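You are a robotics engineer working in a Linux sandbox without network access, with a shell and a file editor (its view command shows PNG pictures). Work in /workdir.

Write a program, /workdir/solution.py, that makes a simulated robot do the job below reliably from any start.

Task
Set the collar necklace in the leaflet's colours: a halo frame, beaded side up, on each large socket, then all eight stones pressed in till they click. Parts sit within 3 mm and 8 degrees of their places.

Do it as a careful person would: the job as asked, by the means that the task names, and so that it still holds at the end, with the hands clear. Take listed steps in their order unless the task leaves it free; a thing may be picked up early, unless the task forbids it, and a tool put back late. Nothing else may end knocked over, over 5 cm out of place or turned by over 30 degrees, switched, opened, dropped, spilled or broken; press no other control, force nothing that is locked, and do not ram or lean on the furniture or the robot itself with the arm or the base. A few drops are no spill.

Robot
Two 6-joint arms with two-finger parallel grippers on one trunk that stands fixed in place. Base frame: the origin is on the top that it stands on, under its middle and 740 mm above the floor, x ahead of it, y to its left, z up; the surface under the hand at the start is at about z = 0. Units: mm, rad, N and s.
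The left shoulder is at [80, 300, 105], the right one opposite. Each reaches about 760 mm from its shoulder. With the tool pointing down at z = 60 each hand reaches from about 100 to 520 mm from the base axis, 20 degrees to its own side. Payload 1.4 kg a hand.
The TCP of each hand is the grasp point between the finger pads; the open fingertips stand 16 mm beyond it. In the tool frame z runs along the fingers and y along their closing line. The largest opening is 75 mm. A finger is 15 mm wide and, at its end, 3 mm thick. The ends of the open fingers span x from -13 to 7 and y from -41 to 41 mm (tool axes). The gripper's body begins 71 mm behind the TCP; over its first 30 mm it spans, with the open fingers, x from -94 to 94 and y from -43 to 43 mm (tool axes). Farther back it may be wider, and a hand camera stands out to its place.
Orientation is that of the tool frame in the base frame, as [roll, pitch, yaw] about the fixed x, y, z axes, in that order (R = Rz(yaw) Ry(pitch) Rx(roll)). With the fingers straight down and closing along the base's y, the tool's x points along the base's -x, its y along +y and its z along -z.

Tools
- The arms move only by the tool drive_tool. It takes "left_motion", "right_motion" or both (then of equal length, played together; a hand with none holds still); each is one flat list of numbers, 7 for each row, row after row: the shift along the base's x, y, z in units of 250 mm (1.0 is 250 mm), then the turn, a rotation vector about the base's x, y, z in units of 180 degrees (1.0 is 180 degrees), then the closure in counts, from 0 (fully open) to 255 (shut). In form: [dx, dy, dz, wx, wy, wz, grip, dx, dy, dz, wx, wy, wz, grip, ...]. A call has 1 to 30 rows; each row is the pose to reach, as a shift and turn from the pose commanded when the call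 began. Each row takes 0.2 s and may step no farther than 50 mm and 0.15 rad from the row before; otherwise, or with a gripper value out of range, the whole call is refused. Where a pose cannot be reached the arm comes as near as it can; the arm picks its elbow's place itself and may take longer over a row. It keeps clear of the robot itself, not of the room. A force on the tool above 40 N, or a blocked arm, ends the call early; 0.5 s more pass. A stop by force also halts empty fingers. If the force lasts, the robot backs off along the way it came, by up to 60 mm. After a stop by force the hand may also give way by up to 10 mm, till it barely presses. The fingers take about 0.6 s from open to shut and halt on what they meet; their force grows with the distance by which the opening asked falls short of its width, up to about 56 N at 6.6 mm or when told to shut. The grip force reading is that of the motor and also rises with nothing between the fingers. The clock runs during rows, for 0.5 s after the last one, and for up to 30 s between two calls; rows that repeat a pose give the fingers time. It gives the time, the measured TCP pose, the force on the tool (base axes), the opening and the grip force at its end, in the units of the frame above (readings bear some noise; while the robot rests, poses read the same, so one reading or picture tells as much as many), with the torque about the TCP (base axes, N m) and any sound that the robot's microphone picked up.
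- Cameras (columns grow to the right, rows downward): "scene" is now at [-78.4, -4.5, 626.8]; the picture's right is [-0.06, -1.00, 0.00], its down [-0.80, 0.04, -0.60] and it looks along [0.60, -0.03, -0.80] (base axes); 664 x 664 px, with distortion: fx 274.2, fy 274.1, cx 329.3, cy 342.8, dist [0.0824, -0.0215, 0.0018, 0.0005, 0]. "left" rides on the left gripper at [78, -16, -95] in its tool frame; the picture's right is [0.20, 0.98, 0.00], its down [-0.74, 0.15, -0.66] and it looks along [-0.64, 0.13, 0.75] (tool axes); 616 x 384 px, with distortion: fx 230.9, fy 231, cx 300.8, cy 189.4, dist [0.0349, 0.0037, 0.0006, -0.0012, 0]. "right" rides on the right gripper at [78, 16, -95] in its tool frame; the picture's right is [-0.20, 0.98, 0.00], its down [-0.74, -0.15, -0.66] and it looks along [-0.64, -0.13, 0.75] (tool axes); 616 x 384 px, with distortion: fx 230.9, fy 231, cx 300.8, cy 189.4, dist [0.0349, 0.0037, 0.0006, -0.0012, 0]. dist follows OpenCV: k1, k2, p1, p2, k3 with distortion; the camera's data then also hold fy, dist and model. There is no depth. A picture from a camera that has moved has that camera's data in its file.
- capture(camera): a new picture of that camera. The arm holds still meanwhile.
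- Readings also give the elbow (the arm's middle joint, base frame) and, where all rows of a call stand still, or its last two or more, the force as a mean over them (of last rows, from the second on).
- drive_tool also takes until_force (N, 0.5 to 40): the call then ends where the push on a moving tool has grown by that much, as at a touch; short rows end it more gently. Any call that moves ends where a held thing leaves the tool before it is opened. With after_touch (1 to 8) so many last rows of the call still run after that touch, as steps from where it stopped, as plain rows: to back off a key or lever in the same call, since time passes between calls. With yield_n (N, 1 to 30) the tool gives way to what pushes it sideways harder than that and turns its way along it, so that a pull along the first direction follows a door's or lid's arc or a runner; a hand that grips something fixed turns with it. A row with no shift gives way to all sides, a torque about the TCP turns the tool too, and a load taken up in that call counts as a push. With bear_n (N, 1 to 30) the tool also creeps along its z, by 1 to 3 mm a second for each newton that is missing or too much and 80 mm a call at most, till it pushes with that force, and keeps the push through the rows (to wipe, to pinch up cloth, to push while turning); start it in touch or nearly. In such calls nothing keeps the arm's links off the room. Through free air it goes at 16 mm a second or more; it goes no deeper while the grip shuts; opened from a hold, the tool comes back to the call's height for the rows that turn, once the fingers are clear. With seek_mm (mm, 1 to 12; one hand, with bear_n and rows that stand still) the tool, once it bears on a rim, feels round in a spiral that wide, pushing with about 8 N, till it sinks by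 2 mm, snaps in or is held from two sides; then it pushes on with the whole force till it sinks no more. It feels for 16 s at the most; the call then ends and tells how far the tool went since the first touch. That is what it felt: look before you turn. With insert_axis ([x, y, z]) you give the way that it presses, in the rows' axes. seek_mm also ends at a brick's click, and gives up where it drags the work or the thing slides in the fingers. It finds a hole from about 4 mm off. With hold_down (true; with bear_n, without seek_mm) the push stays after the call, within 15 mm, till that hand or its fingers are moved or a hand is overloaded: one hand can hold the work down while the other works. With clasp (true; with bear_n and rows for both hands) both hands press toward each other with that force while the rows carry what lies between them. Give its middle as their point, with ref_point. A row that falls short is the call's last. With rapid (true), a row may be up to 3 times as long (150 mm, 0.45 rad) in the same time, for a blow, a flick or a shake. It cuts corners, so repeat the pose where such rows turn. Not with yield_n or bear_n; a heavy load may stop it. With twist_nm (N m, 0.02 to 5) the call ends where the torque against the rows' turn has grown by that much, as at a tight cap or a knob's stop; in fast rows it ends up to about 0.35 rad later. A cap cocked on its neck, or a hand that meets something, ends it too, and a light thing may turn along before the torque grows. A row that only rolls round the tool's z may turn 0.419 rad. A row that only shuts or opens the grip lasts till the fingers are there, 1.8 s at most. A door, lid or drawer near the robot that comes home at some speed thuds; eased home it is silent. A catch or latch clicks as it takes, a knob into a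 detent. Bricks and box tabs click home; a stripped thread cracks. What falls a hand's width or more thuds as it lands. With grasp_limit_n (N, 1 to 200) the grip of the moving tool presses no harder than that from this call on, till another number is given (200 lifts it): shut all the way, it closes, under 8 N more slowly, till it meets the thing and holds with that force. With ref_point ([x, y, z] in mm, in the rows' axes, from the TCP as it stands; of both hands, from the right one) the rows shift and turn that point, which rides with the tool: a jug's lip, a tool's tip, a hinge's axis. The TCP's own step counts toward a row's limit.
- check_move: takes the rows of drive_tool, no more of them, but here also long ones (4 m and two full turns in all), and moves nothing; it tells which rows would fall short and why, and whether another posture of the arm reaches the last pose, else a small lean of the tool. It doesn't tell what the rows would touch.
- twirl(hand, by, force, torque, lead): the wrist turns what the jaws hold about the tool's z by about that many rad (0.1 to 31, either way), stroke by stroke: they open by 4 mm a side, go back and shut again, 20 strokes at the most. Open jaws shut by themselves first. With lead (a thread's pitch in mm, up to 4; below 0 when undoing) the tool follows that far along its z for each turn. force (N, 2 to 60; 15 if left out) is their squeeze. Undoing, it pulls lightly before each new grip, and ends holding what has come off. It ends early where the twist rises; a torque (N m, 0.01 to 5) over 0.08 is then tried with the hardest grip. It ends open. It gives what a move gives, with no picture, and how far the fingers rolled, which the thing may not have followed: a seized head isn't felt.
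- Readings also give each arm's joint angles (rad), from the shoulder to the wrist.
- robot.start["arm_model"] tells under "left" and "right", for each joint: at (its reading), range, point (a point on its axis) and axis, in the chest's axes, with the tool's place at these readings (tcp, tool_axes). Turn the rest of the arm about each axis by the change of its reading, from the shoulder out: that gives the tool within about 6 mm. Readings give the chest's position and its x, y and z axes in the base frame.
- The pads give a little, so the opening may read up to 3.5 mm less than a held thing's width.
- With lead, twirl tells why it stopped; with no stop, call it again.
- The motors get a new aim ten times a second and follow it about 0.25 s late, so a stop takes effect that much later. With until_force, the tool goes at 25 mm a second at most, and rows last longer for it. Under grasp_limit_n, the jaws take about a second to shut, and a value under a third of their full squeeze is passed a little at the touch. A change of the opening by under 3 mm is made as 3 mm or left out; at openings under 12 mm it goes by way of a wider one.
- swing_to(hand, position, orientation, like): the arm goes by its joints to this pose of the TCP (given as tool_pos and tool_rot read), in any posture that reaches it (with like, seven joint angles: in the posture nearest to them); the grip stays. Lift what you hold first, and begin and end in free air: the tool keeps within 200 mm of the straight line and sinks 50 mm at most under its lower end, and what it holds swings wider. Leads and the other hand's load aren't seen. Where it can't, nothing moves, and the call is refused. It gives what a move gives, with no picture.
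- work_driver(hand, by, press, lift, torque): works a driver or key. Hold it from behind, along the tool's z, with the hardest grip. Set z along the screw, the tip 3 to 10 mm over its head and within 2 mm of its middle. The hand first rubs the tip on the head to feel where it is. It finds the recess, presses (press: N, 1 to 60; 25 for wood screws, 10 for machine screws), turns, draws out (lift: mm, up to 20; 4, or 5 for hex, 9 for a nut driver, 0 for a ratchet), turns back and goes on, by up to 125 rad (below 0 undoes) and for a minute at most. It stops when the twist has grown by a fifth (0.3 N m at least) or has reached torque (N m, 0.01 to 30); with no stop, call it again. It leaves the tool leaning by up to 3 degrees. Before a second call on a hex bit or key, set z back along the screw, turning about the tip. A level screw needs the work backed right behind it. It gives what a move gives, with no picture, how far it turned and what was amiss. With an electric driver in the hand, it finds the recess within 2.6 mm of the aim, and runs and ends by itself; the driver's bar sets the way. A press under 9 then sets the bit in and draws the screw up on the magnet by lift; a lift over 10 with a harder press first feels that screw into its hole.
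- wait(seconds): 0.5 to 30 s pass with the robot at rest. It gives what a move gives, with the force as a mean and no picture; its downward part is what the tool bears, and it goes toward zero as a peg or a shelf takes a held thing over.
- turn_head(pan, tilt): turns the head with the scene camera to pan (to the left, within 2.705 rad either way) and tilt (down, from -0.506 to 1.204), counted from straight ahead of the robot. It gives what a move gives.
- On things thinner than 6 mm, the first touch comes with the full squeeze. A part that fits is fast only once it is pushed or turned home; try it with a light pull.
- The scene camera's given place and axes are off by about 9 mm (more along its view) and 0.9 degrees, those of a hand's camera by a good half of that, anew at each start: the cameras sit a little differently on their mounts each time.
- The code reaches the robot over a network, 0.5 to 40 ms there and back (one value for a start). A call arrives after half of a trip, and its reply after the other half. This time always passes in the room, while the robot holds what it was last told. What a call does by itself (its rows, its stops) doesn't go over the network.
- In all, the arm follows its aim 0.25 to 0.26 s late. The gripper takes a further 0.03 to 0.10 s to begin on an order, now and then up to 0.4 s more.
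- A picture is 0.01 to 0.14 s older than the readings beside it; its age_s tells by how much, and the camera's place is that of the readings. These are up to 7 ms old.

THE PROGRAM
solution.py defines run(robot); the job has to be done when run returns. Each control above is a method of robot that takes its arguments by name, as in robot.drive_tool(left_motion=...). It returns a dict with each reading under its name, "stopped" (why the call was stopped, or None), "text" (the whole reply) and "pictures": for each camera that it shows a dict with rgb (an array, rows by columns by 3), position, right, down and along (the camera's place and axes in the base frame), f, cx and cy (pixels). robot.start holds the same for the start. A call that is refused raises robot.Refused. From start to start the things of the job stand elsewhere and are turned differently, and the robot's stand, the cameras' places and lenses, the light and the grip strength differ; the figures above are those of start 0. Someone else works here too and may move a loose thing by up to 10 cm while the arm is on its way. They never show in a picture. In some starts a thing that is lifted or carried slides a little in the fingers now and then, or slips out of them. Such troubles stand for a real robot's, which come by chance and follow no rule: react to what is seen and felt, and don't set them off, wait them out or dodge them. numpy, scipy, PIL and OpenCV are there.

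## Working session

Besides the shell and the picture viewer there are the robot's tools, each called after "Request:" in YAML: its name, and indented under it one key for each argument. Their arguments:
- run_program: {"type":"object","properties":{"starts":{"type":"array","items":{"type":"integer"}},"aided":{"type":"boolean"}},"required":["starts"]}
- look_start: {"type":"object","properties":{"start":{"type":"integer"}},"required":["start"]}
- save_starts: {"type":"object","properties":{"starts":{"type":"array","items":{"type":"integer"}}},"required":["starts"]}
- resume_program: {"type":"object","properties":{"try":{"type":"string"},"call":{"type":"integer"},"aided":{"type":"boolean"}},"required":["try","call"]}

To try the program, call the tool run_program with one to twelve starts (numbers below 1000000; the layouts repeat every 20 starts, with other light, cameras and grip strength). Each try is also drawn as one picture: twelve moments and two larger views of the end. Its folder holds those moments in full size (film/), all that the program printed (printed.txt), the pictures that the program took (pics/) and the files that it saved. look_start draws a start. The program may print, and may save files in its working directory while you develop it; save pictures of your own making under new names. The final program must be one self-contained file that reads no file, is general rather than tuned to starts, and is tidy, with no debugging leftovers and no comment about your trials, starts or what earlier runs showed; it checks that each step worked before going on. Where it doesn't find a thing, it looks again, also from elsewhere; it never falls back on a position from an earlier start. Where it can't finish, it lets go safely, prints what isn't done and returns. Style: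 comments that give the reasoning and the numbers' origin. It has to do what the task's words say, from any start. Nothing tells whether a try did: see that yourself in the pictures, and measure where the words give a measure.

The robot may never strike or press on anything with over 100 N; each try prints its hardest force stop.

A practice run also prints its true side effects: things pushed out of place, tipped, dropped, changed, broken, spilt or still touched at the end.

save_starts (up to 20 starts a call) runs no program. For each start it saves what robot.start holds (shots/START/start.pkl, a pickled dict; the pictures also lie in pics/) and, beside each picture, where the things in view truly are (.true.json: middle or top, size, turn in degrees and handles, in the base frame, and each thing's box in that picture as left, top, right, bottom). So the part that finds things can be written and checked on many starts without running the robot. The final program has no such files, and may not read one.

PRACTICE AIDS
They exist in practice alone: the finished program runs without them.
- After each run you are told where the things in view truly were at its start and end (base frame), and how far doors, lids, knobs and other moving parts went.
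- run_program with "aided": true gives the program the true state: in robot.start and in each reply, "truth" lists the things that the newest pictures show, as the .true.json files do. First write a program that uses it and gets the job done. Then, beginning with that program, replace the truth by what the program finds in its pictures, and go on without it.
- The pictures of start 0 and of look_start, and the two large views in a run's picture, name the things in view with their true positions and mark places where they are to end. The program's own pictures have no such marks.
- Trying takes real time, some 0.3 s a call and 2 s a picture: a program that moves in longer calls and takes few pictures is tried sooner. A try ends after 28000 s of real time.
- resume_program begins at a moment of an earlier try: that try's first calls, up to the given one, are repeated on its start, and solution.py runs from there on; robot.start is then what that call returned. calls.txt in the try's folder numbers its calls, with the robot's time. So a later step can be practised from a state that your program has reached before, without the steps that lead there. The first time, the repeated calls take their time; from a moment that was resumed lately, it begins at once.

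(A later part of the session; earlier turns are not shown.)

```bash
cd /workdir && grep -n "white mini\|!!\|rake\|held back\|stock" runs/038_start299/notes.txt | sed -n 14,120p; cat runs/038_start299/printed.txt
```

```text
378:[685] == handle white mini stone [89.74 43.12 16.92] 34.60 -> 5
379:[685] grip white mini stone 4.25 ('right', 25, -20, 1.2, 2.5, 9)
402:[740] inspect white mini stone [-320.9    27.75    8.97] -> ('white mini stone', array([-322.02,   26.84,    9.  ]), 34, 0.4)
403:[740] == handle white mini stone [-322.02   26.84    9.  ] 33.69 -> 5
404:[740] grip white mini stone inf None
405:[740] rake? inf inf
406:[740] !!  no hand can get at the white mini stone
411:[757] inspect white mini stone [-322.02   26.84    9.  ] -> ('white mini stone', array([-325.63,   24.2 ,    7.82]), 29, 0.36)
412:[757] == handle white mini stone [-325.63   24.2     7.82] 29.02 -> 5
413:[757] grip white mini stone inf None
414:[757] rake? inf inf
415:[757] !!  no hand can get at the white mini stone
443:[820] inspect white mini stone [-56.26 -87.34  16.31] -> ('white mini stone', array([-58.66, -89.43,  15.96]), 35, 0.36)
444:[820] == handle white mini stone [-58.66 -89.43  15.96] 35.00 -> 7
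445:[820] grip white mini stone 1.62 ('right', 15, 0, 1.2, 2.2, 9)
468:[861] inspect white mini stone [-58.64 -90.31  16.68] -> ('white mini stone', array([-58.73, -90.26,  16.75]), 0, 0.58)
469:[861] == handle white mini stone [-58.73 -90.26  16.75] 0.00 -> 7
470:[861] grip white mini stone 0.11 ('right', 35, 0, 1.2, 1.4, 9)
493:[910] inspect white mini stone [-325.63   24.2     7.82] -> ('white mini stone', array([-328.16,   22.23,    8.25]), 37, 0.22)
494:[910] == handle white mini stone [-328.16   22.23    8.25] 36.52 -> 5
495:[910] grip white mini stone inf None
496:[910] rake? inf inf
497:[910] !!  no hand can get at the white mini stone
502:[925] inspect white mini stone [-328.16   22.23    8.25] -> ('white mini stone', array([-329.08,   18.67,    7.87]), 28, 0.15)
503:[925] == handle white mini stone [-329.08   18.67    7.87] 27.79 -> 5
504:[925] grip white mini stone inf None
505:[925] rake? inf inf
506:[925] !!  no hand can get at the white mini stone
511:[939] inspect white mini stone [-329.08   18.67    7.87] -> ('white mini stone', array([-328.89,   18.86,    7.97]), 27, 0.13)
512:[939] !!  the white mini stone isn't where it was
515:[954] !!  the right hand ends 68 mm short of its goal; it was held back
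527:[990] candidate white mini stone [-310.55   65.1     6.55] 90.00 0.22 1
529:[990] candidate white mini stone [-309.77   69.86    6.55] 90.00 0.21 1
536:[990] candidate white mini stone [-220.63   75.14    8.05] 59.74 0.18 1
554:[1022] inspect white mini stone [-310.55   65.1     6.55] -> ('white mini stone', array([-313.59,   68.05,    7.93]), 96, 0.33)
555:[1022] stock white mini stone[-314.   68.    8.]96
560:[1036] inspect white mini stone [-313.59   68.05    7.93] -> ('overturned mini stone', array([-315.86,   74.27,   12.36]), 169, 0.35)
565:[1052] inspect overturned mini stone [-315.86   74.27   12.36] -> ('white mini stone', array([-317.  ,   76.36,   19.94]), 51, 0.42)
570:[1066] inspect white mini stone [-317.     76.36   19.94] -> ('overturned mini stone', array([-316.47,   79.54,   16.42]), 121, 0.43)
575:[1081] inspect overturned mini stone [-316.47   79.54   16.42] -> ('white mini stone', array([-319.83,   79.83,   18.7 ]), 53, 0.51)
580:[1098] inspect white mini stone [-319.83   79.83   18.7 ] -> ('overturned mini stone', array([-318.67,   82.5 ,   18.22]), 113, 0.28)
585:[1116] inspect overturned mini stone [-318.67   82.5    18.22] -> ('white mini stone', array([-321.26,   86.27,   19.42]), 90, 0.33)
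589:[1132] inspect white mini stone [-321.26   86.27   19.42] -> None
590:[1132] !!  the white mini stone isn't where it was
613:[1171] candidate white mini stone [-313.24   54.12    7.31] 99.63 0.20 2
615:[1171] candidate white mini stone [-248.51   23.17    8.07] 74.00 0.13 2
619:[1171] candidate white mini stone [-315.49   25.48    6.55] 90.00 0.22 2
624:[1188] inspect white mini stone [-315.49   25.48    6.55] -> ('overturned mini stone', array([-313.28,   23.41,    3.4 ]), 143, 0.28)
629:[1202] inspect white mini stone [-313.24   54.12    7.31] -> ('white mini stone', array([-308.89,   56.47,    6.55]), 90, -0.01)
635:[1221] inspect white mini stone [-248.51   23.17    8.07] -> ('white mini stone', array([-248.13,   21.17,    8.03]), 68, -0.01)
636:[1221] stock overturned mini stone[-313.   23.    3.]143
643:[1244] !!  the overturned mini stone isn't where it was
669:[1274] stock
704:[1337] candidate white mini stone [-289.81 -431.31    7.96] 35.00 0.62 0
722:[1371] inspect overturned mini stone [-215.74 -389.27    3.04] -> ('white mini stone', array([-213.75, -388.69,    9.03]), 8, -0.77)
736:[1507] inspect white mini stone [-289.81 -431.31    7.96] -> ('white mini stone', array([-289.02, -432.53,    6.14]), 102, -0.52)
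741:[1522] inspect overturned mini stone [-199.81 -372.12    3.04] -> ('white mini stone', array([-194.45, -372.66,    6.55]), 90, -0.67)
747:[1533] inspect overturned mini stone [ 10.51 140.32  12.58] -> ('white mini stone', array([ 12.66, 138.25,  15.07]), 77, 0.02)
750:[1551] stock
785:[1662] !!  the right hand ends 21 mm short of its goal; it was held back
796:[1695] candidate white mini stone [-220.55    0.68    7.44] 66.75 0.16 2
798:[1695] candidate white mini stone [-220.27   18.25    7.48] 72.69 0.20 1
804:[1695] candidate white mini stone [-313.03  -66.67    6.55] 90.00 0.14 0
819:[1721] inspect white mini stone [-220.55    0.68    7.44] -> ('white mini stone', array([-222.88,    1.08,    6.48]), 97, -0.01)
824:[1741] inspect white mini stone [-220.27   18.25    7.48] -> ('white mini stone', array([-221.93,   17.12,    8.17]), 48, -0.4)
829:[1760] inspect overturned large stone [-315.52   25.4     9.69] -> ('white mini stone', array([-318.88,   28.36,    8.57]), 21, 0.23)
834:[1777] inspect white mini stone [-313.03  -66.67    6.55] -> ('white mini stone', array([-312.22,  -65.5 ,    8.8 ]), 12, -0.28)
835:[1777] stock white mini stone[-319.   28.    9.]21
840:[1801] inspect white mini stone [-318.88   28.36    8.57] -> ('overturned mini stone', array([-312.56,   25.9 ,    3.28]), 147, 0.01)
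841:[1801] !!  the white mini stone isn't where it was
868:[1842] stock
901:[1900] candidate white mini stone [-151.24 -293.78    6.55] 90.00 0.39 0
903:[1900] candidate white mini stone [153.66 -96.01   8.54] 50.28 0.19 2
909:[1900] candidate white mini stone [ 15.63 141.92  17.08] 61.84 0.21 3
911:[1900] candidate white mini stone [ -30.57 -407.31    7.96] 35.00 0.46 0
921:[1914] inspect white mini stone [ -30.57 -407.31    7.96] -> ('overturned large stone', array([ -29.96, -408.12,   10.01]), 96, -0.12)
926:[1920] inspect overturned large stone [ -32.81 -369.56    4.42] -> ('white mini stone', array([ -30.76, -373.5 ,    6.55]), 90, -0.44)
931:[1935] inspect white mini stone [-151.24 -293.78    6.55] -> ('white mini stone', array([-152.41, -291.39,    6.62]), 102, -0.25)
941:[1949] inspect white mini stone [153.66 -96.01   8.54] -> ('white mini stone', array([153.21, -94.05,  10.44]), 43, 0.19)
947:[1958] inspect overturned mini stone [-44.88 184.81  12.31] -> ('white mini stone', array([-42.54, 187.19,  14.21]), 88, -0.04)
953:[1968] inspect overturned mini stone [  67.58 -376.73    3.04] -> ('white mini stone', array([  65.9 , -374.3 ,    6.03]), 103, -0.54)
954:[1968] stock white mini stone[153. -94.  10.]43
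959:[1975] inspect white mini stone [153.21 -94.05  10.44] -> ('white mini stone', array([148.64, -95.56,  13.29]), 101, -0.27)
960:[1975] !!  the white mini stone isn't where it was
986:[1986] stock
1011:[2040] candidate white mini stone [-314.99   28.13    6.55] 90.00 0.29 0
1019:[2040] candidate white mini stone [-169.26 -272.65    7.97] 35.00 0.16 0
1026:[2040] candidate white mini stone [ -78.82 -423.11    8.37] 14.79 0.24 0
1033:[2049] inspect overturned mini stone [137.49 404.32   3.04] -> ('white mini stone', array([136.3 , 407.44,   6.45]), 88, -0.06)
1044:[2070] inspect overturned mini stone [-141.23 -323.88    3.04] -> ('white mini stone', array([-140.72, -324.47,    6.65]), 94, -0.65)
1049:[2097] inspect white mini stone [-314.99   28.13    6.55] -> ('white mini stone', array([-320.29,   31.99,    8.34]), 33, 0.31)
1050:[2097] stock white mini stone[-320.   32.    8.]33
1055:[2114] inspect white mini stone [-320.29   31.99    8.34] -> ('white mini stone', array([-321.47,   33.  ,    8.28]), 32, 0.46)
1056:[2114] == handle white mini stone [-321.47   33.      8.28] 32.42 -> 5
1057:[2114] grip white mini stone inf None
1058:[2114] rake? inf inf
1059:[2114] !!  no hand can get at the white mini stone
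1064:[2132] inspect white mini stone [-321.47   33.      8.28] -> ('white mini stone', array([-319.48,   30.42,    8.06]), 24, 0.45)
1065:[2132] == handle white mini stone [-319.48   30.42    8.06] 23.93 -> 5
1066:[2132] grip white mini stone inf None
1067:[2132] rake? inf inf
1068:[2132] !!  no hand can get at the white mini stone
1073:[2154] inspect white mini stone [-319.48   30.42    8.06] -> ('white mini stone', array([-320.88,   31.26,    8.19]), 32, 0.3)
1074:[2154] == handle white mini stone [-320.88   31.26    8.19] 31.59 -> 5
1075:[2154] grip white mini stone inf None
1076:[2154] rake? inf inf
1077:[2154] !!  no hand can get at the white mini stone
Setback: no hand can get at the white mini stone.
Setback: no hand can get at the white mini stone.
Setback: no hand can get at the white mini stone.
Setback: no hand can get at the white mini stone.
Setback: the white mini stone isn't where it was.
Setback: the right hand ends 68 mm short of its goal; it was held back.
Setback: the white mini stone isn't where it was.
Setback: the overturned mini stone isn't where it was.
Setback: the right hand ends 21 mm short of its goal; it was held back.
Setback: the white mini stone isn't where it was.
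Setback: the white mini stone isn't where it was.
Setback: no hand can get at the white mini stone.
Setback: no hand can get at the white mini stone.
Setback: no hand can get at the white mini stone.
Setback: no hand can get at the white mini stone.
Setback: no hand can get at the white mini stone.
Setback: no hand can get at the white mini stone.
Setback: no hand can get at the white mini stone.
Not done: the stone in socket 6.
calls 2248 real s 2120 cpu 482
```

```bash
cd /workdir && cat src/80_hands.py
```

```text
# ----------------------------------------------------------- picking and placing

# Leaning by -50 degrees the hand meets the table with its camera, by +37 with its fingers' roots.
LEANS = np.array([-48, -44, -38, -30, -20, -10, 0, 10, 20, 26, 31, 35]) * DEG
FINE_YAWS = np.arange(-180, 180, 5) * DEG
CLEARANCE = 9.0            # by which the fingers open wider than a part
RAKE = 50.0                # by which a part that can't be gripped is pushed along
# Where room is short the hand stands aside, as far as its 12 mm pads allow, or opens less: cost, shift, clearance.
STANCES = sorted((cost + more, aside, clearance) for cost, aside in ((0, 0), (1, -2.7), (1.5, 2.3), (2.5, -5))
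                 for more, clearance in ((0, CLEARANCE), (1.5, 5.0)))


@dataclass
class Grip:
    arm: Arm
    R: np.ndarray          # the tool's axes
    point: np.ndarray      # where in the tool's frame the part's middle is to be
    opening: float


def span(part):
    """The opening that clears a part."""
    return 2 * part.shape.radius + CLEARANCE


def standoff(held):
    """By how much the fingertips stand out under a held frame; it is let go that far over what it comes to lie on."""
    return max(TIP[2] - 0.5 - held.foot[2], 0) * (held.shape is FRAME)


def pitch_of(axis, yaw):
    """How far an axis leans towards yaw."""
    return np.arctan2(axis @ heading(yaw), axis[2])


def wrapped(angle):
    return (angle + np.pi) % (2 * np.pi) - np.pi


def tilt_cost(tilt):
    """The cost of letting go of a stone at that tilt, by the turns that it will still need.

    From its centre of mass: under 12 degrees it stands up, under 65 it comes to rest on stud and
    rim, under 97 on its rim, and beyond that on its dome.
    """
    return np.interp(abs(wrapped(tilt)) / DEG, (0, 8, 14, 35, 55, 88, 97, 110), (0, 1, 4, 4, 5.5, 7, 10, 20))


def righted(R, axis):
    """R turned the shortest way till axis, given in its frame, points up."""
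    turn = np.cross(R @ axis, UP)
    return rot(unit(turn) * tilt_of(R @ axis)) @ R


class Hands(Stock):
    """Taking parts up and setting them down."""

    def arm_cost(self, arm, T):
        """The cost of working at a pose, for the arm and for its camera."""
        yaw = np.arctan2(-T[0, 1], T[1, 1])
        return self.blindness(T[:3, 3], yaw) + self.strain(arm, T) + self.strain(arm, raised(T, CARRY_Z)) / 10

    def work_cost(self, ground, arm, T, opening):
        """The cost of a pose at which the fingers open to let go."""
        cost = ground.crowding(arm, T, opening - CLEARANCE, opening)
        return cost if np.isinf(cost) else cost + self.arm_cost(arm, T)

    def grip_at(self, ground, part, arm, R):
        """The cost and the best grip on a part's rim with the tool's axes R."""
        # The tips reach 1.4 mm past the middle of a rim that is in line with them, and so stay clear
        # of a frame under the stone; a rim that lies across them needs twice that. They are longer
        # on the camera's side, so the part is taken a little towards it.
        bite = 1.8 if part.shape is FRAME else 1.4 + 1.4 * abs(part.axis @ R[:, 0])
        width, least, best = 2 * part.shape.radius, np.inf, None
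        for cost, aside, clearance in STANCES:
            if cost >= least:
                break
            point = TIP + [1.7 + aside, 0, 0.2 * aside - bite]
            fingers = apply(placed(R, part.middle, point), finger_cloud(width, width + clearance))
            lift = max((ground.support(fingers) - fingers[:, 2]).max() + 0.2, 0)
            if lift < bite:
                grip = Grip(arm, R, point - lift * R[2], width + clearance)
                cost += 1.5 * lift + ground.crowding(arm, placed(R, part.middle, grip.point), width, grip.opening)
                if cost < least:
                    least, best = cost, grip
        return least + (self.arm_cost(arm, placed(R, part.middle, best.point)) if best else 0), best

    def plan_grip(self, part, extra):
        """The cost and the best grip on a part, given extra(arm, yaw, lean) as the cost of what is to follow."""
        ground, options = self.ground(without=part), []
        for yaw, lean in product(FINE_YAWS, LEANS):
            R = down(yaw, lean)
            # The pads turn a part square to them only if it is nearly so; else it can just be moved.
            askew = abs(np.arcsin(part.axis @ R[:, 1]))
            for arm in self.arms:
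                cost = min((askew / (9 * DEG)) ** 2, 6 + 3 * askew) + abs(lean) / (20 * DEG) + extra(arm, yaw, lean)
                options.append((cost + 0.3 * (arm not in self.out), (arm, placed(R, part.middle), span(part))))
        cost, option = self.cheapest(options, lambda arm, T, _: self.grip_at(ground, part, arm, T[:3, :3])[0])
        grip = option and self.grip_at(ground, part, option[0], option[1][:3, :3])[1]
        note('grip',part,cost,option and (option[0].side,round(np.arctan2(-grip.R[0,1],grip.R[1,1])/DEG),round(np.arcsin(grip.R[2,0])/DEG),round(float(grip.point[0]),1),round(float(16.9-grip.point[2]),1),round(grip.opening-2*part.shape.radius)))  #dbg
        return cost, grip

    def plan_seat(self, arm, held, k):
        """The cost and the tool's axes with which arm best sets a held part on socket k."""
        ground, goal = self.ground(), self.seated(k, held.shape, held.colour).centre + standoff(held) * UP
        options = [(0.0, (arm, placed(righted(down(yaw), held.axis), goal, held.centre), span(held))) for yaw in YAWS]
        cost, option = self.cheapest(options, partial(self.work_cost, ground))
        return cost, option and option[1][:3, :3]

    def steer(self, arm, point, target, tolerance, look=None):
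        """Bring a point of the tool to target(), and check by the camera (by look, if given).

        The tolerance is along the camera's heading, along the closing line and in height. Each
        trim lands about 0.7 mm at random, so it takes some tries, and the later ones may be less good.
        """
        seen, blocked, far, short = False, 0, 0, 0.0
        for tries in range(28):
            T = arm.tool
            miss, side = target() + short * UP - apply(T, point), unit(T[:3, 1] * [1, 1, 0])
            off = norm(np.array([np.cross(side, UP), side, UP]) @ miss / tolerance)
            if off < 1.2 + max(tries - 8, 0) / 7:
                if seen:
                    note('steer',tries,miss)  #dbg
                    return
                (look or self.look)(arm)
                seen = True
                continue
            seen, far = False, far + (norm(miss) > 5)
            if far > 4:
                break
            if norm(miss) > 5:
                arm.move(shifted(T, miss), pace=6)
            else:
                arm.trim(point, miss)
            sunk = (apply(T, point) - apply(arm.tool, point))[2]
            blocked += miss[2] < -0.4 and sunk < -0.3 * miss[2] and arm.straining
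            if blocked == 2:
                # The hand stands on something. A little short of the aim will do, more won't.
                arm.relax()
                blocked, short = 0, (apply(arm.tool, point) - target())[2] + 0.3
                note('blocked',short,arm.reply[arm.side+'_contact_force'])  #dbg
                if short > 2.3:
                    raise Trouble(f"the {arm.side} hand meets something {short:.1f} mm over its aim")
        raise Trouble(f"the {arm.side} hand stays {norm(miss):.1f} mm off its aim")

    def sight(self, arm, part, doubt=1.0):
        """Find a part again in a new picture, where errors of the hand's place cancel."""
        patch = Patch(self.look(arm), part.middle)
        found = fit_part(part, [patch], patch.shifts(doubt * np.array([1, 1, 0.35])), rounds=8)
        note('sight',found.centre-part.centre,found.score,part.score)  #dbg
        if found.score < 0.05 or norm(found.centre - part.centre) > 2.5 * doubt:
            self.loose.remove(part)
            raise Trouble(f"the {part} isn't where it was")
        part.centre = found.centre

    def gauge(self, arm):
        """Measure the held part's place between the fingers, which centre it but may let it slide."""
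        if arm.empty:
            raise Trouble(f"the {self.held} isn't between the fingers")
        view = copy(self.look(arm))
        view.T = arm.mount
        patch = Patch(view, self.held.middle)
        found = fit_part(self.held, [patch], patch.shifts((1.5, 0.3, 0.5)), rounds=9)
        free = fit_part(found, [patch], patch.shifts((1, 0.5, 0.5)), [(0, 0.2, 0)])  #dbg
        note('gauge',found.centre,found.centre-self.held.centre,found.score,'w',arm.opening,'free',free.centre-found.centre,np.cross(found.axis,free.axis)/DEG,free.score)  #dbg
        self.held = found

    def pinch(self, part, grip):
        """Bring the pads round a part's rim and shut them lightly; gives the part in the tool's frame.

        A stone on its stud tips if one finger reaches it 0.7 mm before the other, and then won't
        click. The moving fingers shake the joints loose, so their orders are eased first, and a
        touch that has slipped all the same is done again.
        """
        arm, tippy = grip.arm, part.shape is not FRAME and tilt_of(part.axis) < 8 * DEG

        def settled(arm):
            arm.relax()
            self.sight(arm, part)

        for retries in (3, 2, 1, 0):
            self.sight(arm, part)
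            self.steer(arm, grip.point, lambda: part.middle, (1.5, 0.45 if tippy else 0.8, 0.75), settled)
            arm.touch()
            held = part.moved(np.linalg.inv(arm.tool))
            miss = np.abs(held.middle - grip.point)
            note('pinch',held.middle-grip.point)  #dbg
            if not retries or miss[2] < (1.1 if part.shape is FRAME else 1.4) and (miss[1] < 0.7 or not tippy):
                return held
            arm.release(grip.opening)

    def pick(self, part, grip):
        arm = grip.arm
        self.tag = 'pick'  #dbg
        over = part.top + 5 - apply(placed(grip.R, part.middle, grip.point), finger_cloud(0, 0))[:, 2].min()
        self.travel(arm, placed(grip.R, part.middle + (over + 3) * UP, grip.point), grip.opening)
        self.sight(arm, part, 2.0)
        self.steer(arm, grip.point, lambda: part.middle + over * UP, (1.5, 1.2, 3))
        arm.move(placed(grip.R, part.middle + 2.5 * UP, grip.point), pace=5)
        held = self.pinch(part, grip)
        arm.squeeze()
        if arm.empty:
            self.refuted.append(part.centre)
        self.loose.remove(part)
        axis = unit(held.axis * [1, abs(held.axis[1]) > np.sin(20 * DEG), 1])
        self.held = replace(held, axis=axis, centre=held.middle * [1, 0, 1] + axis * part.shape.rim / 2)
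        self.gauge(arm)
        self.lift(arm, 6)
        self.gauge(arm)

    def let_go(self, arm):
        """Take the push off, open the fingers and draw them up. Gives the part as it was left."""
        arm.send([arm.q + np.clip(arm.order - arm.q, -FRICTION / 2, FRICTION / 2)] * 2)
        part, self.held = self.held.moved(arm.tool), None
        arm.release(span(part))
        self.lift(arm, 5)
        return part

    def set_down(self, arm, k):
        """Stand the held part on a free spot of the mat, handy for socket k; as upright as the hand can lean."""
        ground, held = self.ground(), self.held
        self.tag = 'down'  #dbg
        fitter = min(self.arms, key=lambda a: norm(a.foot - self.socket(k)))
        spots = grid_points(range(-120, 111, 10), range(-220, 221, 10)) * [1, 1, 0] + BOARD_Z * UP
        spots = spots[ground.height(spots, int(held.shape.radius) + 12) <= BOARD_Z]
        spots = spots[norm(spots[:, None] - apply(flat_pose(*self.collar), SOCKETS)).min(1) > 45]
        costs = (sum(np.maximum(np.abs(norm(spots - a.foot) - 300) - 50, 0) / 40 for a in (arm, fitter))
                 + norm(spots - self.socket(2)) / 200 + 0.5 * (ground.height(spots, 32) > BOARD_Z))
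        needed, hull = -pitch_of(down(0) @ held.axis, 0), held.hull
        options = []
        for cost, spot in sorted(zip(costs, spots), key=lambda pair: pair[0])[:60:5]:
            for lean in {np.clip(needed, min(most, 0), max(most, 0)) for most in LEANS}:
                for yaw in YAWS[::2]:
                    R = down(yaw, lean)
                    options.append((cost + tilt_cost(tilt_of(R @ held.axis)) + abs(lean) / (40 * DEG),
                                    (arm, placed(R, spot + standoff(held) * UP, hull[np.argmin(hull @ R[2])]),
                                     span(held))))
        cost, option = self.cheapest(options, partial(self.work_cost, ground))
        if option is None:
            raise Trouble(f"there is no room to set the {held} down")
        R = option[1][:3, :3]
        lowest = hull[np.argmin(hull @ R[2])]
        spot = apply(option[1], lowest)
        note('down',spot,cost,needed/DEG,tilt_of(R@held.axis)/DEG)  #dbg
        self.travel(arm, placed(R, spot + 8 * UP, lowest))
        self.gauge(arm)
        self.steer(arm, lowest, lambda: spot + 2 * UP, (4, 4, 1.2))
        arm.lower(lowest, 5)
        self.look(arm)
        note('touch',apply(arm.tool,lowest)-spot)  #dbg
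        self.loose.append(self.let_go(arm))

    def plan_rake(self, part):
        """The cost and the best push that takes a part into the open: arm, first pose, opening, last pose.

        With the far pad of a wide open hand, the hand itself is over the part's goal from the start.
        Shut fingers can also lean sideways, which lets the other arm reach across.
        """
        ground, options = self.ground(without=part), []
        floor, radius = ground.support(part.middle), part.shape.radius
        margin = max(m for m in range(int(radius)) if ground.height(part.middle, m) <= floor + 1 or m == 0)
        styles = [(66, 0)] + [(0, roll * DEG) for roll in (-26, -13, 0, 13, 26)]
        for yaw, side in product(FINE_YAWS, (1, -1)):
            way = side * heading(yaw + np.pi / 2)
            # The way must be free and not lead towards the robot; its end should be clear of walls and handy.
            goal = part.middle + (RAKE - 5) * way
            if (ground.height(part.middle + np.outer(np.arange(5, RAKE + 6, 5), way), margin).max() > floor + 1
                    or norm(self.pillars - goal).min() < min(norm(self.pillars - part.middle).min(), 170)):
                continue
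            handy = abs(min(norm(goal - arm.foot) for arm in self.arms) - 300) / 30
            handy += sum(ground.height(goal, room) > floor + 1 for room in (12, 20)) + 9 * (not ground.open(goal))
            for (opening, roll), lean, aside in product(styles, LEANS[2:-1], (1, -2, -5, -8)):
                # The finger comes down 5 mm behind the part; shut fingers are 6 mm thick.
                tip = part.middle + ((opening / 2 or -3) - radius - 5) * way
                tip[2] = floor + 2.5 + 6 * abs(np.sin(lean)) + 3 * abs(np.sin(roll))
                first = placed(rot(roll * heading(yaw)) @ down(yaw, lean), tip, TIP + [aside, 0, 0])
                cost = handy + (abs(lean) + abs(roll)) / (20 * DEG) + (aside / 6) ** 2
                options += [(cost, (arm, first, opening, shifted(first, RAKE * way))) for arm in self.arms]

        def room(arm, first, opening, last):
            cost = 0.0
            for T in (first, (first + last) / 2, last):
                cost += ground.crowding(arm, T, opening, opening) / 2 if np.isfinite(cost) else 0
            return cost if np.isinf(cost) else cost + self.arm_cost(arm, first) + self.strain(arm, last) / 2

        return self.cheapest(options, room)

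    def rake(self, part, arm, first, opening, last):
        """Push a part along. It may roll, so it has to be looked for afterwards."""
        self.tag = 'rake'  #dbg
        note('rake',arm.side,apply(first,TIP),apply(last,TIP),first[:3,2],opening)  #dbg
        self.travel(arm, raised(first, part.top + 10), opening)
        self.steer(arm, TIP, lambda: apply(raised(first, part.top + 6), TIP), (1.2, 1.2, 3))
        self.steer(arm, TIP, lambda: apply(first, TIP), (1.2, 2, 0.8))
        # Should the part still be here afterwards, then this push has failed.
        self.failures.append(self.attempt)
        self.loose.remove(part)
        self.last_seen = part.centre + (last - first)[:3, 3]
        arm.move(last, pace=4)
        self.lift(arm, 6)

    def aim(self, arm, k, foot, offset, tolerance):
        """Hold foot just over socket k, where the shoulder's arc will take it down to the socket's middle."""
        arc = arm.levers(foot)[:, 1]
        self.steer(arm, foot, lambda: self.socket(k) + offset + 1.5 * UP + 3 * arc / arc[2] * [1, 1, 0], tolerance)

    def carry(self, arm, k):
        """Take the held part over socket k, after a look at what is there."""
        # The pads give by up to 3.5 mm.
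        if not -4.5 < arm.opening - 2 * self.held.shape.radius < 1.0:
            raise Trouble(f"the fingers are {arm.opening:.1f} mm apart, so they don't hold the {self.held} by its rim")
        R = self.plan_seat(arm, self.held, k)[1]
        if R is None:
            raise Trouble(f"the {arm.side} hand has no room at socket {k + 1}")
        self.tag = 'seat'  #dbg
        if self.held.shape is LARGE:
            # With the hand a little past it, the camera sees the frame clear of the stone.
            past = placed(R, self.socket(k) + 14 * UP - 22 * unit(R[:, 0] * [1, 1, 0]), self.held.foot)
            self.travel(arm, past if np.isfinite(self.work_cost(self.ground(), arm, past, span(self.held)))
                        else placed(R, self.socket(k) + 35 * UP, self.held.foot))
            self.check_frames([self.look(arm)], [k])
        self.travel(arm, placed(R, self.socket(k) + 12 * UP, self.held.foot))
        self.gauge(arm)

    def check_frames(self, views, sockets):
        """Make sure that the frames on these sockets still lie there, as far as the views show them."""
        ground = Ground(self.collar, [])
        for k in sockets:
            place = self.seated(k, FRAME, None).centre
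            frame = recognise_frame(views, place, ground)
            if best_views(views, place) and not (frame and norm((frame.centre - place)[:2]) < 3.5):
                self.last_seen = place
                raise Trouble(f"the {self.frames.pop(k)} frame doesn't lie on socket {k + 1}")

    def find_socket(self, arm, k, rim, least):
        """Let the held part down on socket k, trying to and fro, till its foot is least under the socket's top.

        rim is the foot's height there when it has missed. One camera can't tell a part that has slid
        out of the fingers from one that has slid along them, but a stop above rim does.
        """
        R, clicks = arm.tool[:3, :3], arm.clicks
        ahead = unit(-R[:, 0] * [1, 1, 0])
        for offset in (0, 0, 1.2, -1.2, 0, 2.2, -2.2):
            foot = self.held.foot
            self.aim(arm, k, foot, offset * ahead, (0.5, 0.5, 1.0))
            arm.lower(foot, 8.5)
            self.gauge(arm)
            place = apply(arm.tool, self.held.foot) - self.socket(k)
            note('frame down' if self.held.shape is FRAME else 'stud down',k,offset,place)  #dbg
            if arm.clicks > clicks or place[2] < -least and norm(place[:2]) < 2.5:
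                return
            sight = self.held.middle - arm.mount[:3, 3]
            self.held.centre -= sight / (arm.tool[:3, :3] @ sight)[2] * np.clip(place[2] - rim - 0.6, 0, 1.5)
            arm.move(placed(R, self.socket(k) + 4 * UP, self.held.foot), pace=4)
        raise Trouble(f"the {self.held} doesn't find socket {k + 1}")

    def seat_frame(self, arm, k):
        """Lay the held frame over socket k. Its hole leaves 1.8 mm all round; the plate lies 3.7 mm lower."""
        self.carry(arm, k)
        self.find_socket(arm, k, 0.0, 1.9)
        self.frames[k] = self.let_go(arm).colour
        self.check_frames([self.look(arm)], [k])

    def seat_stone(self, arm, k):
        """Set the held stone's stud into the funnel of socket k and press till it clicks."""
        self.carry(arm, k)
        clicks = arm.clicks
        # A stud's round tip stops 0.7 mm under the socket's top on its rim, and 2.6 mm in its funnel.
        self.find_socket(arm, k, -0.7, 1.6)
        if arm.clicks == clicks:
            arm.press(self.held.foot, (12, 18, 22))
        colour, shape = self.held.colour, self.held.shape
        self.clicked[k] = arm.clicks > clicks
        if self.clicked[k]:
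            self.stones[k] = colour
        self.let_go(arm)
        if not self.clicked[k]:
            # Held a little askew or too deep, a stone doesn't go home; let go, it can right itself.
            self.loose.append(Part(shape, colour, self.socket(k) + (shape.foot - 2.8) * UP, UP))
            self.press_home(self.loose[-1], k)

    def press_home(self, stone, k):
        """Press on the dome of a stone that stands in socket k with the shut fingertips."""
        ground, crown = self.ground(without=stone), stone.centre + stone.shape.dome * UP
        self.tag = 'top'  #dbg
        options = [(abs(lean) / 8 + 0.6 * (arm not in self.out), (arm, placed(down(yaw, lean * DEG), crown), span(stone)))
                   for arm in self.arms for yaw in YAWS for lean in (0, -10, 10)]
        chosen = self.cheapest(options, partial(self.work_cost, ground))[1]
        if chosen is None:
            raise Trouble(f"no hand reaches socket {k + 1}")
        arm, T, opening = chosen
        self.travel(arm, raised(T, crown[2] + 8), opening)
        self.sight(arm, stone)
        if norm((stone.centre - self.socket(k))[:2]) > 2.5:
            raise Trouble(f"the {stone} doesn't stand in socket {k + 1}")
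        arm.set_fingers(0)
        clicks = arm.clicks
        self.aim(arm, k, TIP, (crown[2] - SOCKET_Z + 1) * UP, (1.0, 0.7, 1.0))
        arm.lower(TIP, 7)
        note('top down',apply(arm.tool,TIP)-crown)  #dbg
        arm.press(TIP, (12, 18, 24, 30))
        self.clicked[k] = arm.clicks > clicks
        if not self.clicked[k]:
            raise Trouble(f"the {stone} doesn't click into socket {k + 1}")
        self.loose.remove(stone)
        self.stones[k] = stone.colour
        self.lift(arm, 5)
```

```bash
cd /workdir && cat src/00_doc.py src/30_arm.py
```

```text
"""Set the collar necklace: five halo frames, then eight stones, in the leaflet's colours.

The arms' readings are centimetres and degrees off, while a stud has to meet its funnel within
about a millimetre. So all work is done by sight, in the frame of the board:

1. The head's camera finds the board and the collar on it.
2. Every picture of a hand's camera is placed by the edges of board and collar. That tells where
   the hand truly is, and teaches a model of the arm's errors.
3. The parts are found by fitting their outlines to several views, the pattern is read from the
   leaflet's last panel, and whatever lies in the way is set aside.
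4. A part is gripped by its rim, measured between the fingers and let down on its socket. A frame
   has to sink round the socket; a stone has to sink into the funnel and is pressed till it clicks.
   A stone that lies tilted or overturned is first stood up on the mat, in several grips if need be.
5. A step that fails raises Trouble. The program then empties the hand, looks for what is missing
   and plans anew. At the end it looks the sockets over and draws both hands back.

Lengths are in mm, angles in rad and forces in N.
"""

# ---------------------------------------------------------------- the arms

JOINTS = [0, 1, 3, 4, 5, 6]          # the third of the seven readings is no joint
# Half widths of the joints' friction: a joint stays put till its order is that far ahead.
FRICTION = np.array([0.22, 0.85, 0.25, 0.2, 0.4, 0.3]) * DEG
STIFFNESS = np.array([80, 80, 80, 40, 10, 10]) * 1000.0    # N mm per rad, from pushes on the table
PLAY = 0.17 * DEG                    # half the play between a motor and its link

# What the readings don't tell about an arm, learnt from every picture of the board.
OFFSET, BASE, SLACK, SAG, WRIST, STRAY = (slice(0, 6), slice(6, 12), slice(12, 18), slice(18, 21),
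                                          slice(21, 27), slice(27, 33))
DOUBT = np.r_[np.array([3, 2, 2, 2, 2, 2]) * DEG, 12, 12, 2, [0.5 * DEG] * 3, [0.08 * DEG] * 6, [0.3 * DEG] * 3,
              0.7, 0.7, 1.5, [0.3 * DEG] * 3, [0.06 * DEG] * 6]


class Arm:
    """One arm. Its poses are those of the true tool in the board's frame."""

    def __init__(self, robot, side, board):
        self.robot, self.side = robot, side
        start = robot.start
        model = start["arm_model"][side]
        chest = pose(np.transpose(start["chest axes"]), start["chest position"])
        self.zero = np.array(model["at"])[JOINTS]
        self.limits = np.array(model["range"])[JOINTS]
        self.axes = unit(np.array(model["axis"])[JOINTS] @ chest[:3, :3].T)
        self.pivots = apply(chest, np.array(model["point"])[JOINTS])
        self.home = chest @ pose(Rotation.from_matrix(np.transpose(model["tool_axes"])).as_matrix(), model["tcp"])
        self.forget(board)
        self.slack = np.zeros(6)
        self.q, self.grip, self.clicks = self.zero, 0, 0
        self.read(start)
        self.order = self.q.copy()       # the motors' aim, counted from the middle of their friction

        view = View(start["pictures"][side])
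        self.mount = np.linalg.inv(self.chain(self.q)[0]) @ view.T
        self.body = np.r_[BODY, self.mount[:3, 3] + CAMERA_R * BALL]
        self.mount = fit_mount(view, self.opening, self.mount)

    # -- where it is

    def forget(self, board):
        """Begin to learn afresh, with the board at that pose in the base frame."""
        self.to_board = np.linalg.inv(board)
        self.foot = apply(self.to_board, self.pivots[0]) * [1, 1, 0]
        self.state, self.spread = np.zeros(len(DOUBT)), np.diag(DOUBT ** 2)
        self.state[SLACK.start] = -PLAY

    def chain(self, q):
        """The tool's pose in the base frame by the arm model, its Jacobian and the joints' places."""
        T, axes, pivots = np.eye(4), [], []
        for axis, pivot, angle in zip(self.axes, self.pivots, q - self.zero):
            axes.append(T[:3, :3] @ axis)
            pivots.append(apply(T, pivot))
            turn = rot(axis * angle)
            T = T @ pose(turn, pivot - turn @ pivot)
        T, axes, pivots = T @ self.home, np.array(axes), np.array(pivots)
        return T, np.r_[np.cross(axes, T[:3, 3] - pivots).T, axes.T], pivots

    def true(self, q, slack=None):
        """The tool's true pose at readings q, and its derivatives by the state and by q."""
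        x, slack = self.state, self.slack if slack is None else slack
        T, _, pivots = self.chain(q)
        # The hand's weight bends the three pitch joints by its lever about each.
        hand = (T[:3, 3] + pivots[5]) / 2
        lever = np.cross(hand - pivots[1:4], -UP) @ rot((q[0] - self.zero[0]) * UP) @ self.axes[1] / 300
        T, J, _ = self.chain(q + x[OFFSET] + x[STRAY] + x[SLACK] * slack + np.r_[0, x[SAG] * lever, 0, 0])
        stand = nudge(pose(p=self.foot), x[BASE]) @ pose(p=-self.foot) @ self.to_board
        T, J = stand @ T @ nudge(np.eye(4), x[WRIST]), np.kron(np.eye(2), stand[:3, :3]) @ J
        swing = np.eye(6)
        swing[:3, 3:] = np.cross(np.eye(3), T[:3, 3] - self.foot).T
        return T, np.c_[J, swing, J * slack, J[:, 1:4] * lever, np.kron(np.eye(2), T[:3, :3]), J], J

    @property
    def tool(self):
        return self.true(self.q)[0]

    @property
    def straining(self):
        """Whether the arm pushes on something: by more than friction explains in its force, or in its lag."""
        return (self.reply[self.side + "_contact_force"][2] > 13
                or (np.abs(self.order - self.q) - FRICTION).max() > 0.8 * DEG)

    @property
    def empty(self):
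        """Whether shut fingers hold nothing; the smallest part keeps them 7 mm apart."""
        return self.opening < 4.5

    def listen(self, reply):
        self.clicks += any(word in str(reply.get("heard")) for word in ("snap", "click"))
        return reply

    def read(self, reply):
        """Take in a reply's readings. The pose is read more finely than the joints, so use both."""
        self.reply = self.listen(reply)
        self.opening = reply[self.side + "_grip_width"]
        q = np.array(reply[self.side + "_joint angles"])[JOINTS]
        T, J, _ = self.chain(q)
        told = pose(Rotation.from_euler("xyz", reply[self.side + "_tool_rot"]).as_matrix(),
                    reply[self.side + "_tool_pos"])
        weight = 1 / np.array([0.2, 0.2, 0.2, 0.001, 0.001, 0.001])
        A = J * weight[:, None]
        q = q + np.linalg.solve(A.T @ A + np.eye(6) / 0.001 ** 2, A.T @ (gap(told, T) * weight))
        moved, self.q = q - self.q, q
        self.slack = np.clip(self.slack + moved / PLAY, -1, 1)
        # The stray part of a joint's error is drawn anew as the joint moves.
        keep = np.ones(len(DOUBT))
        keep[STRAY] = 0.9 * np.exp(-np.abs(moved) / (2 * DEG))
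        self.state *= keep
        self.spread = self.spread * np.outer(keep, keep) + np.diag((1 - keep ** 2) * DOUBT ** 2)

    def doubt(self):
        """Covariance of the tool's pose."""
        H = self.true(self.q)[1]
        return H @ self.spread @ H.T

    @property
    def untaught(self):
        return np.trace(self.doubt()[:3, :3]) > 6 ** 2

    def learn(self, seen, covariance):
        """Kalman update by a picture: the tool's pose and covariance after the fit to its edges."""
        before = self.state.copy()
        for _ in range(3):
            T, H, _ = self.true(self.q)
            prior = H @ self.spread @ H.T
            gain = self.spread @ H.T @ np.linalg.inv(prior)
            self.state = before + gain @ (gap(seen, T) + H @ (self.state - before))
        self.spread = self.spread - gain @ (prior - covariance) @ gain.T
        self.spread = (self.spread + self.spread.T) / 2

    def solve(self, goal, seed=None):
        """Joint readings that put the tool at goal, or None where they lie out of range."""
        if seed is None:
            # Start from the elbow-up posture, turned towards the goal and rolled to its yaw.
            aim = np.linalg.inv(self.to_board) @ goal
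            to_wrist = apply(aim, (-44, 0, -165)) - self.pivots[0]
            bearing = np.arctan2(to_wrist[1], to_wrist[0])
            yaw = np.arctan2(-aim[0, 1], aim[1, 1])
            seed = np.r_[bearing, 0.55, 1.2, 1.4, np.pi / 2, (bearing - yaw + np.pi) % (2 * np.pi) - np.pi]
        q = np.array(seed, float)
        for _ in range(25):
            T, _, J = self.true(q, np.clip(self.slack + (q - self.q) / PLAY, -1, 1))
            step = np.linalg.lstsq(J, gap(goal, T), rcond=None)[0]
            q += step * min(1, 0.5 / max(np.abs(step).max(), 1e-9))
            if np.abs(step).max() < 3e-4:
                return q if self.room(q) > 0 else None
        return None

    def room(self, q):
        """The least way from q to a joint's limit, less what friction takes."""
        return (np.minimum(q - self.limits[:, 0], self.limits[:, 1] - q) - FRICTION - 0.7 * DEG).min()

    def clearance(self, q):
        """How far the hand truly keeps from the axes of its own foot and upper arm, which are some 40 mm thick.

        The robot's own guard goes by the readings, and these may be 25 mm off.
        """
        T, _, (_, shoulder, elbow, *_) = self.chain(q + self.state[OFFSET])
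        axis = np.r_[np.linspace(shoulder * [1, 1, 0], shoulder, 6), np.linspace(shoulder, elbow, 14)]
        return norm(apply(T, self.body)[:, None] - axis).min()

    def hide(self, view, links=5, radius=68):
        """Blank the first so many links in a view. They are up to 100 mm thick, and their place is less sure."""
        T, _, pivots = self.chain(self.q + self.state[OFFSET])
        joints = np.r_[[self.foot], apply(self.to_board, np.r_[pivots[1:5], [T[:3, 3]]])]
        for ends in list(zip(joints, joints[1:]))[:links]:
            view.blank(np.concatenate([end + radius * BALL for end in ends]))

    def capture(self):
        view = View(self.listen(self.robot.capture(camera=self.side))["pictures"][self.side])
        view.T = self.mount
        hide_hand(view, self.opening)
        view.T = self.tool @ self.mount
        return view

    # -- moving

    def rows(self, orders):
        """Joint orders as the robot takes them."""
        origin, rows = self.chain(self.order)[0], []
        for order in orders:
            twist = gap(self.chain(order)[0], origin)
            rows += [*map(float, twist[:3] / 250), *map(float, twist[3:] / np.pi), self.grip]
        return {self.side + "_motion": rows}

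    def held_back(self, path):
        """Ask the robot at which rows of a joint path, counted from 1, it would keep the arm off itself."""
        text = self.robot.check_move(**self.rows(path)).get(f"{self.side} hand would fall short", "")
        return [int(row) for row in re.findall(r"\d+", text.split("(")[0])]

    def send(self, orders, opening=None, **options):
        """Send rows given as joint orders; gives the reply."""
        if opening is not None:
            self.grip = int(round(255 * (1 - opening / 75)))
        steps = [self.order]
        for order in orders:
            # A row may span 50 mm and 0.15 rad; a longer one is cut up.
            stride = gap(self.chain(order)[0], self.chain(steps[-1])[0])
            count = int(max(norm(stride[:3]) / 42, norm(stride[3:]) / 0.13)) + 1
            steps += list(np.linspace(steps[-1], order, count + 1)[1:])
        for first in range(1, len(steps), 30):
            batch = steps[first:first + 30]
            self.read(self.robot.drive_tool(**self.rows(batch), **options))
            # A stop by force or by a blocked arm makes the measured pose the commanded one.
            self.order = self.q.copy() if "now the measured" in str(self.reply["stopped"]) else batch[-1]
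            if self.reply["stopped"]:
                break
        return self.reply

    def follow(self, path, opening=None):
        """Take the joints along path, each order ahead of its joint by the friction."""
        path, first = np.array(path), self.q
        steps = np.diff(np.r_[[first], path], axis=0)
        moving = np.abs(path - first).max(0) > 0.03 * DEG
        way = np.sign(steps) * moving
        for i in range(1, len(way)):
            way[i] = np.where(np.abs(steps[i]) > 1e-5, way[i], way[i - 1])
        orders = list(path + way * FRICTION)
        stopped = self.send(orders + orders[-1:], opening)["stopped"]
        event('follow',side=self.side,first=first,goal=path[-1],q=self.q,way=way[-1],last=self.slack,free=True,n=len(path))  #dbg
        # Near itself, the robot holds an arm back without saying so.
        short = norm(gap(self.chain(path[-1])[0], self.chain(self.q)[0])[:3])
        self.settle(first, way[-1], not stopped and short < 15)
        if stopped or short >= 15:
            raise Trouble(f"the {self.side} hand ends {short:.0f} mm short of its goal; {stopped or 'it was held back'}")

    def settle(self, first, way, whole):
        """After a move through free air, tell from the readings where the orders stand.

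        A joint that moved trails its order by about the friction, so no error can pile up, whatever
        a stop has done to the order. Joints land some 0.2 degrees at random, so a short move's
        lesson is taken only in part.
        """
        moved = np.abs(self.q - first)
        lead = np.clip(self.order - self.q, -FRICTION, FRICTION)
        lead = np.where((moved > 0.12 * DEG) & (way != 0), way * FRICTION, lead) * whole
        trust = np.where(moved > 2 * DEG, 0.75, 0.45) if whole else 1.0
        self.order += trust * (self.q + lead - self.order)

    def line(self, first, last, pace):
        """Joint path that takes the fingertips straight from first to last, softly at both ends."""
        here, goal = self.true(first)[0], self.true(last)[0]
        start, end = apply(here, TIP), apply(goal, TIP)
        length = max(norm(end - start) / pace, norm(gap(goal, here)[3:]) / 0.08, np.abs(last - first).max() / 0.09)
        count = int(np.ceil(length)) + (length > 1)
        path = []
        for share in np.arange(1, count) / count:
            share = 0.6 * share + 0.4 * share * share * (3 - 2 * share)
            # The joints' even way gives the turn, so the wrist never rolls through its limit.
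            even = first + share * (last - first)
            T, tip = self.true(even)[0], start + share * (end - start)
            q = self.solve(placed(T[:3, :3], tip), even)
            if q is None:
                # Round the arm's own foot: keep to the joints' way, but at the line's height.
                q = self.solve(placed(T[:3, :3], np.r_[apply(T, TIP)[:2], tip[2]]), even)
            path.append(even if q is None else q)
        return path + [last]

    def route(self, goals, pace):
        """Joint path through the poses in straight lines, at pace mm a row; None if out of reach."""
        path = [self.q]
        for goal in goals:
            near = norm(gap(goal, self.true(path[-1])[0])[3:]) < 0.3
            end = self.solve(goal, path[-1] if near else None)
            if end is None:
                return None
            path += self.line(path[-1], end, pace)
        return path[1:]

    def move(self, goal, pace=12.0):
        path = self.route([goal], pace)
        if path is None:
            raise Trouble(f"the {self.side} hand can't reach where it should go")
        self.follow(path)

    def rise(self, height, pace):
        """Lift the tool straight up. A joint at its limit is left out, and the tool turns a little instead."""
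        path = self.route([shifted(self.tool, height * UP)], pace)
        if path is None:
            free = np.minimum(self.q - self.limits[:, 0], self.limits[:, 1] - self.q) > 6 * DEG
            rows = np.r_[self.levers(TIP), 30 * self.true(self.q)[2][3:]] * free
            step = np.linalg.lstsq(rows, np.r_[height * UP, 0, 0, 0], rcond=1e-3)[0]
            path = np.linspace(self.q, self.q + step, int(height / pace) + 2)[1:]
        self.follow(path)

    def levers(self, point):
        """How a point of the tool moves with each joint (mm per rad, a column for each)."""
        T, _, J = self.true(self.q)
        return J[:3] + np.cross(J[3:].T, apply(T, point) - T[:3, 3]).T

    def trim(self, point, miss):
        """Shift a point of the tool by a few mm at most.

        Every joint that moves sticks and slips by some 0.3 degrees, so only base, shoulder and
        wrist pitch are used, and only those that have something to do. The steps add up on the
        orders till a stuck joint breaks loose. Near the arm's foot shoulder and wrist move the
        point much the same way; there the elbow stands in for the shoulder.
        """
        levers, step = self.levers(point), np.zeros(6)
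        joints = [0, 1, 3] if abs(np.linalg.det(unit(levers.T[[0, 1, 3]]))) > 0.45 else [0, 2, 3]
        step[joints] = np.linalg.solve(levers[:, joints], miss)
        step *= 0.8 * (np.abs(step) * norm(levers.T) > [0.25, 0.4, 0.25, 0.25, 0, 0])
        way = np.sign(step)
        order = self.order + step + way * np.maximum(0.5 * FRICTION - (self.order - self.q) * way, 0)
        self.send([np.clip(order, self.q - FRICTION - 1.5 * DEG, self.q + FRICTION + 1.5 * DEG)] * 2)

    def lower(self, point, depth):
        """Let the tool sink by the shoulder alone. What stops it is pushed by some 0.7 N for each mm left."""
        order, end = self.order.copy(), self.q[1] + FRICTION[1] - depth / self.levers(point)[2, 1]
        orders = [np.r_[order[0], shoulder, order[2:]] for shoulder in np.linspace(order[1], end, 5)[1:]]
        self.send(orders + orders[-1:])

    def press(self, point, forces):
        """Push straight down at a point of the tool, harder by steps, till something clicks; then ease off."""
        rest, give, clicks = self.q, -self.levers(point)[2] / STIFFNESS, self.clicks
        for force in forces:
            order = rest + force * give + [0, FRICTION[1], 0, 0, 0, 0]
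            stopped = self.send([(self.order + order) / 2, order, order])["stopped"]
            note('press',force,self.reply.get('heard'),apply(self.tool,point),self.reply[self.side+'_contact_force'],stopped)  #dbg
            if stopped or self.clicks > clicks:
                break
        self.relax()

    def relax(self):
        """Stop pushing on whatever the tool has met."""
        self.send([(self.order + self.q) / 2, self.q, self.q])

    def set_fingers(self, opening):
        self.send([self.order] * 4, opening, grasp_limit_n=200)

    def release(self, opening):
        """Ease the squeeze before the fingers open, or the pads may flick the part away."""
        self.send([self.order] * 4, grasp_limit_n=3)
        note('eased',self.opening,self.reply[self.side+'_gripper_force'])  #dbg
        self.send([self.order] * 5, opening)

    def touch(self):
        """Shut the fingers slowly and lightly, so as not to knock the part askew."""
        self.send([self.order] * 8, 0, grasp_limit_n=6)
        note('soft',self.opening)  #dbg

    def squeeze(self):
        self.send([self.order] * 4, 0, grasp_limit_n=200)
```

```bash
cd /workdir && ls runs | grep -E "start(219|279|299|119|139)"; for r in $(ls runs | grep -E "start(219|279|119|139)"); do echo "== $r"; grep -n "white mini" runs/$r/notes.txt | grep -v candidate | head -30; grep -n "rake" runs/$r/notes.txt; done; ls runs/038_start299
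```

```text
009_start119
010_start139
011_start139
022_start219
025_start219
032_start279
038_start299
== 009_start119
== 010_start139
== 011_start139
== 022_start219
59:[70] inspect white mini stone [82.75 37.42 19.05] -> ('white mini stone', array([83.51, 37.04, 18.63]), 5, 0.41)
69:[113] inspect white mini stone [-299.39  152.02    8.75] -> ('white mini stone', array([-295.74,  150.8 ,    6.55]), 90, 0.36)
70:[113] stock gold frame[ 20. 135.  18.]0 black frame[ 20. 191.  18.]0 gold frame[-36. 191.  18.]0 black frame[  20. -135.   18.]0 gold frame[  20. -191.   18.]0 pink large stone[-58. -34.  19.]24 red mini stone[-158. -149.    9.]0 purple large stone[  1. -38.  17.]0 pink large stone[133. -56.  19.]53 teal large stone[ 109. -204.   17.]0 white mini stone[84. 37. 19.]5 teal large stone[-129.  287.    9.]0 white mini stone[-296.  151.    7.]90
352:[757] inspect white mini stone [-295.74  150.8     6.55] -> ('white mini stone', array([-300.14,  152.39,    7.96]), 35, 0.31)
353:[757] == handle white mini stone [-300.14  152.39    7.96] 35.00 -> 5
354:[760] grip white mini stone 5.78 ('right', 10, 10, 1.2, 2.4, 9)
426:[1070] inspect white mini stone [-297.16  153.24    8.13] -> ('white mini stone', array([-300.4 ,  152.31,    7.96]), 35, 0.29)
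427:[1070] == handle white mini stone [-300.4   152.31    7.96] 35.00 -> 5
428:[1072] grip white mini stone 7.14 ('right', -10, 10, 1.2, 2.3, 9)
== 025_start219
58:[75] inspect white mini stone [83.35 37.09 19.37] -> ('white mini stone', array([83.55, 36.94, 18.64]), 5, 0.38)
63:[100] inspect white mini stone [-299.38  151.98    8.75] -> ('white mini stone', array([-297.89,  151.85,    8.75]), 0, 0.33)
64:[100] stock gold frame[ 20. 135.  18.]0 black frame[ 20. 191.  18.]0 gold frame[-36. 191.  18.]0 black frame[  20. -135.   18.]0 gold frame[  20. -191.   18.]0 teal large stone[-129.  288.    9.]0 red mini stone[-159. -149.    9.]0 purple large stone[  1. -38.  17.]0 pink large stone[-58. -34.  19.]24 pink large stone[133. -57.  18.]44 teal large stone[ 109. -204.   17.]0 white mini stone[84. 37. 19.]5 white mini stone[-298.  152.    9.]0
90:[168] inspect white mini stone [-297.89  151.85    8.75] -> ('white mini stone', array([-299.72,  152.94,    7.96]), 35, 0.33)
91:[168] == handle white mini stone [-299.72  152.94    7.96] 35.00 -> 5
92:[175] grip white mini stone 4.13 ('right', -25, 0, 1.2, 2.2, 9)
116:[223] inspect white mini stone [83.55 36.94 18.64] -> ('white mini stone', array([83.41, 36.9 , 19.05]), 0, 0.38)
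117:[223] == handle white mini stone [83.41 36.9  19.05] 0.00 -> 5
118:[223] grip white mini stone 1.25 ('right', 35, -10, 1.2, 1.6, 9)
141:[272] inspect white mini stone [-100.22  -82.39   17.24] -> ('white mini stone', array([-100.48,  -80.31,   15.96]), 35, 0.35)
142:[272] == handle white mini stone [-100.48  -80.31   15.96] 35.00 -> 7
143:[272] grip white mini stone 2.39 ('right', 115, 20, 1.2, 1.8, 9)
164:[312] inspect white mini stone [-100.08  -81.53   16.9 ] -> ('white mini stone', array([-99.98, -82.38,  16.75]), 0, 0.55)
165:[312] == handle white mini stone [-99.98 -82.38  16.75] 0.00 -> 7
166:[312] grip white mini stone 0.32 ('right', 55, 0, 1.2, 1.4, 9)
== 032_start279
60:[86] inspect white mini stone [83.03 36.83 19.05] -> ('white mini stone', array([83.39, 37.01, 19.05]), 0, 0.55)
72:[128] inspect white mini stone [-298.73  152.23    7.94] -> ('white mini stone', array([-296.77,  151.12,    6.55]), 90, 0.62)
73:[128] stock gold frame[ 20. 135.  18.]0 black frame[ 20. 191.  18.]0 gold frame[-36. 191.  18.]0 black frame[  20. -135.   18.]0 gold frame[  20. -191.   18.]0 teal large stone[ 109. -204.   17.]0 purple large stone[  1. -38.  17.]0 pink large stone[133. -56.  19.]42 red mini stone[-158. -149.    9.]0 pink large stone[-58. -34.  19.]24 white mini stone[83. 37. 19.]0 teal large stone[-129.  287.    9.]0 white mini stone[-297.  151.    7.]90
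412:[883] inspect white mini stone [-296.77  151.12    6.55] -> ('white mini stone', array([-298.49,  152.67,    8.75]), 0, 0.48)
413:[883] == handle white mini stone [-298.49  152.67    8.75] 0.00 -> 5
415:[890] grip white mini stone 1.92 ('left', -40, 0, 1.2, 1.4, 9)
461:[990] inspect white mini stone [83.39 37.01 19.05] -> ('white mini stone', array([89.26, 40.11, 16.58]), 30, 0.29)
462:[990] == handle white mini stone [89.26 40.11 16.58] 29.86 -> 7
463:[990] grip white mini stone 3.71 ('right', 25, -20, 1.2, 2.5, 9)
485:[1030] inspect white mini stone [  -0.66 -149.72   17.48] -> ('white mini stone', array([  -0.85, -150.58,   16.75]), 0, 0.67)
486:[1030] == handle white mini stone [  -0.85 -150.58   16.75] 0.00 -> 7
487:[1030] grip white mini stone 0.30 ('right', 45, 0, 1.2, 1.4, 9)
516:[1080] check 5 ('white mini stone', array([0.09, 0.33, 0.4 ]), 0, 0.38)
519:[1080] check 7 ('white mini stone', array([-0.01, -0.49,  0.4 ]), 0, 0.37)
calls.txt
ev.pkl
film
film.png
log.pkl
notes.txt
pics
printed.txt
solution.py
```

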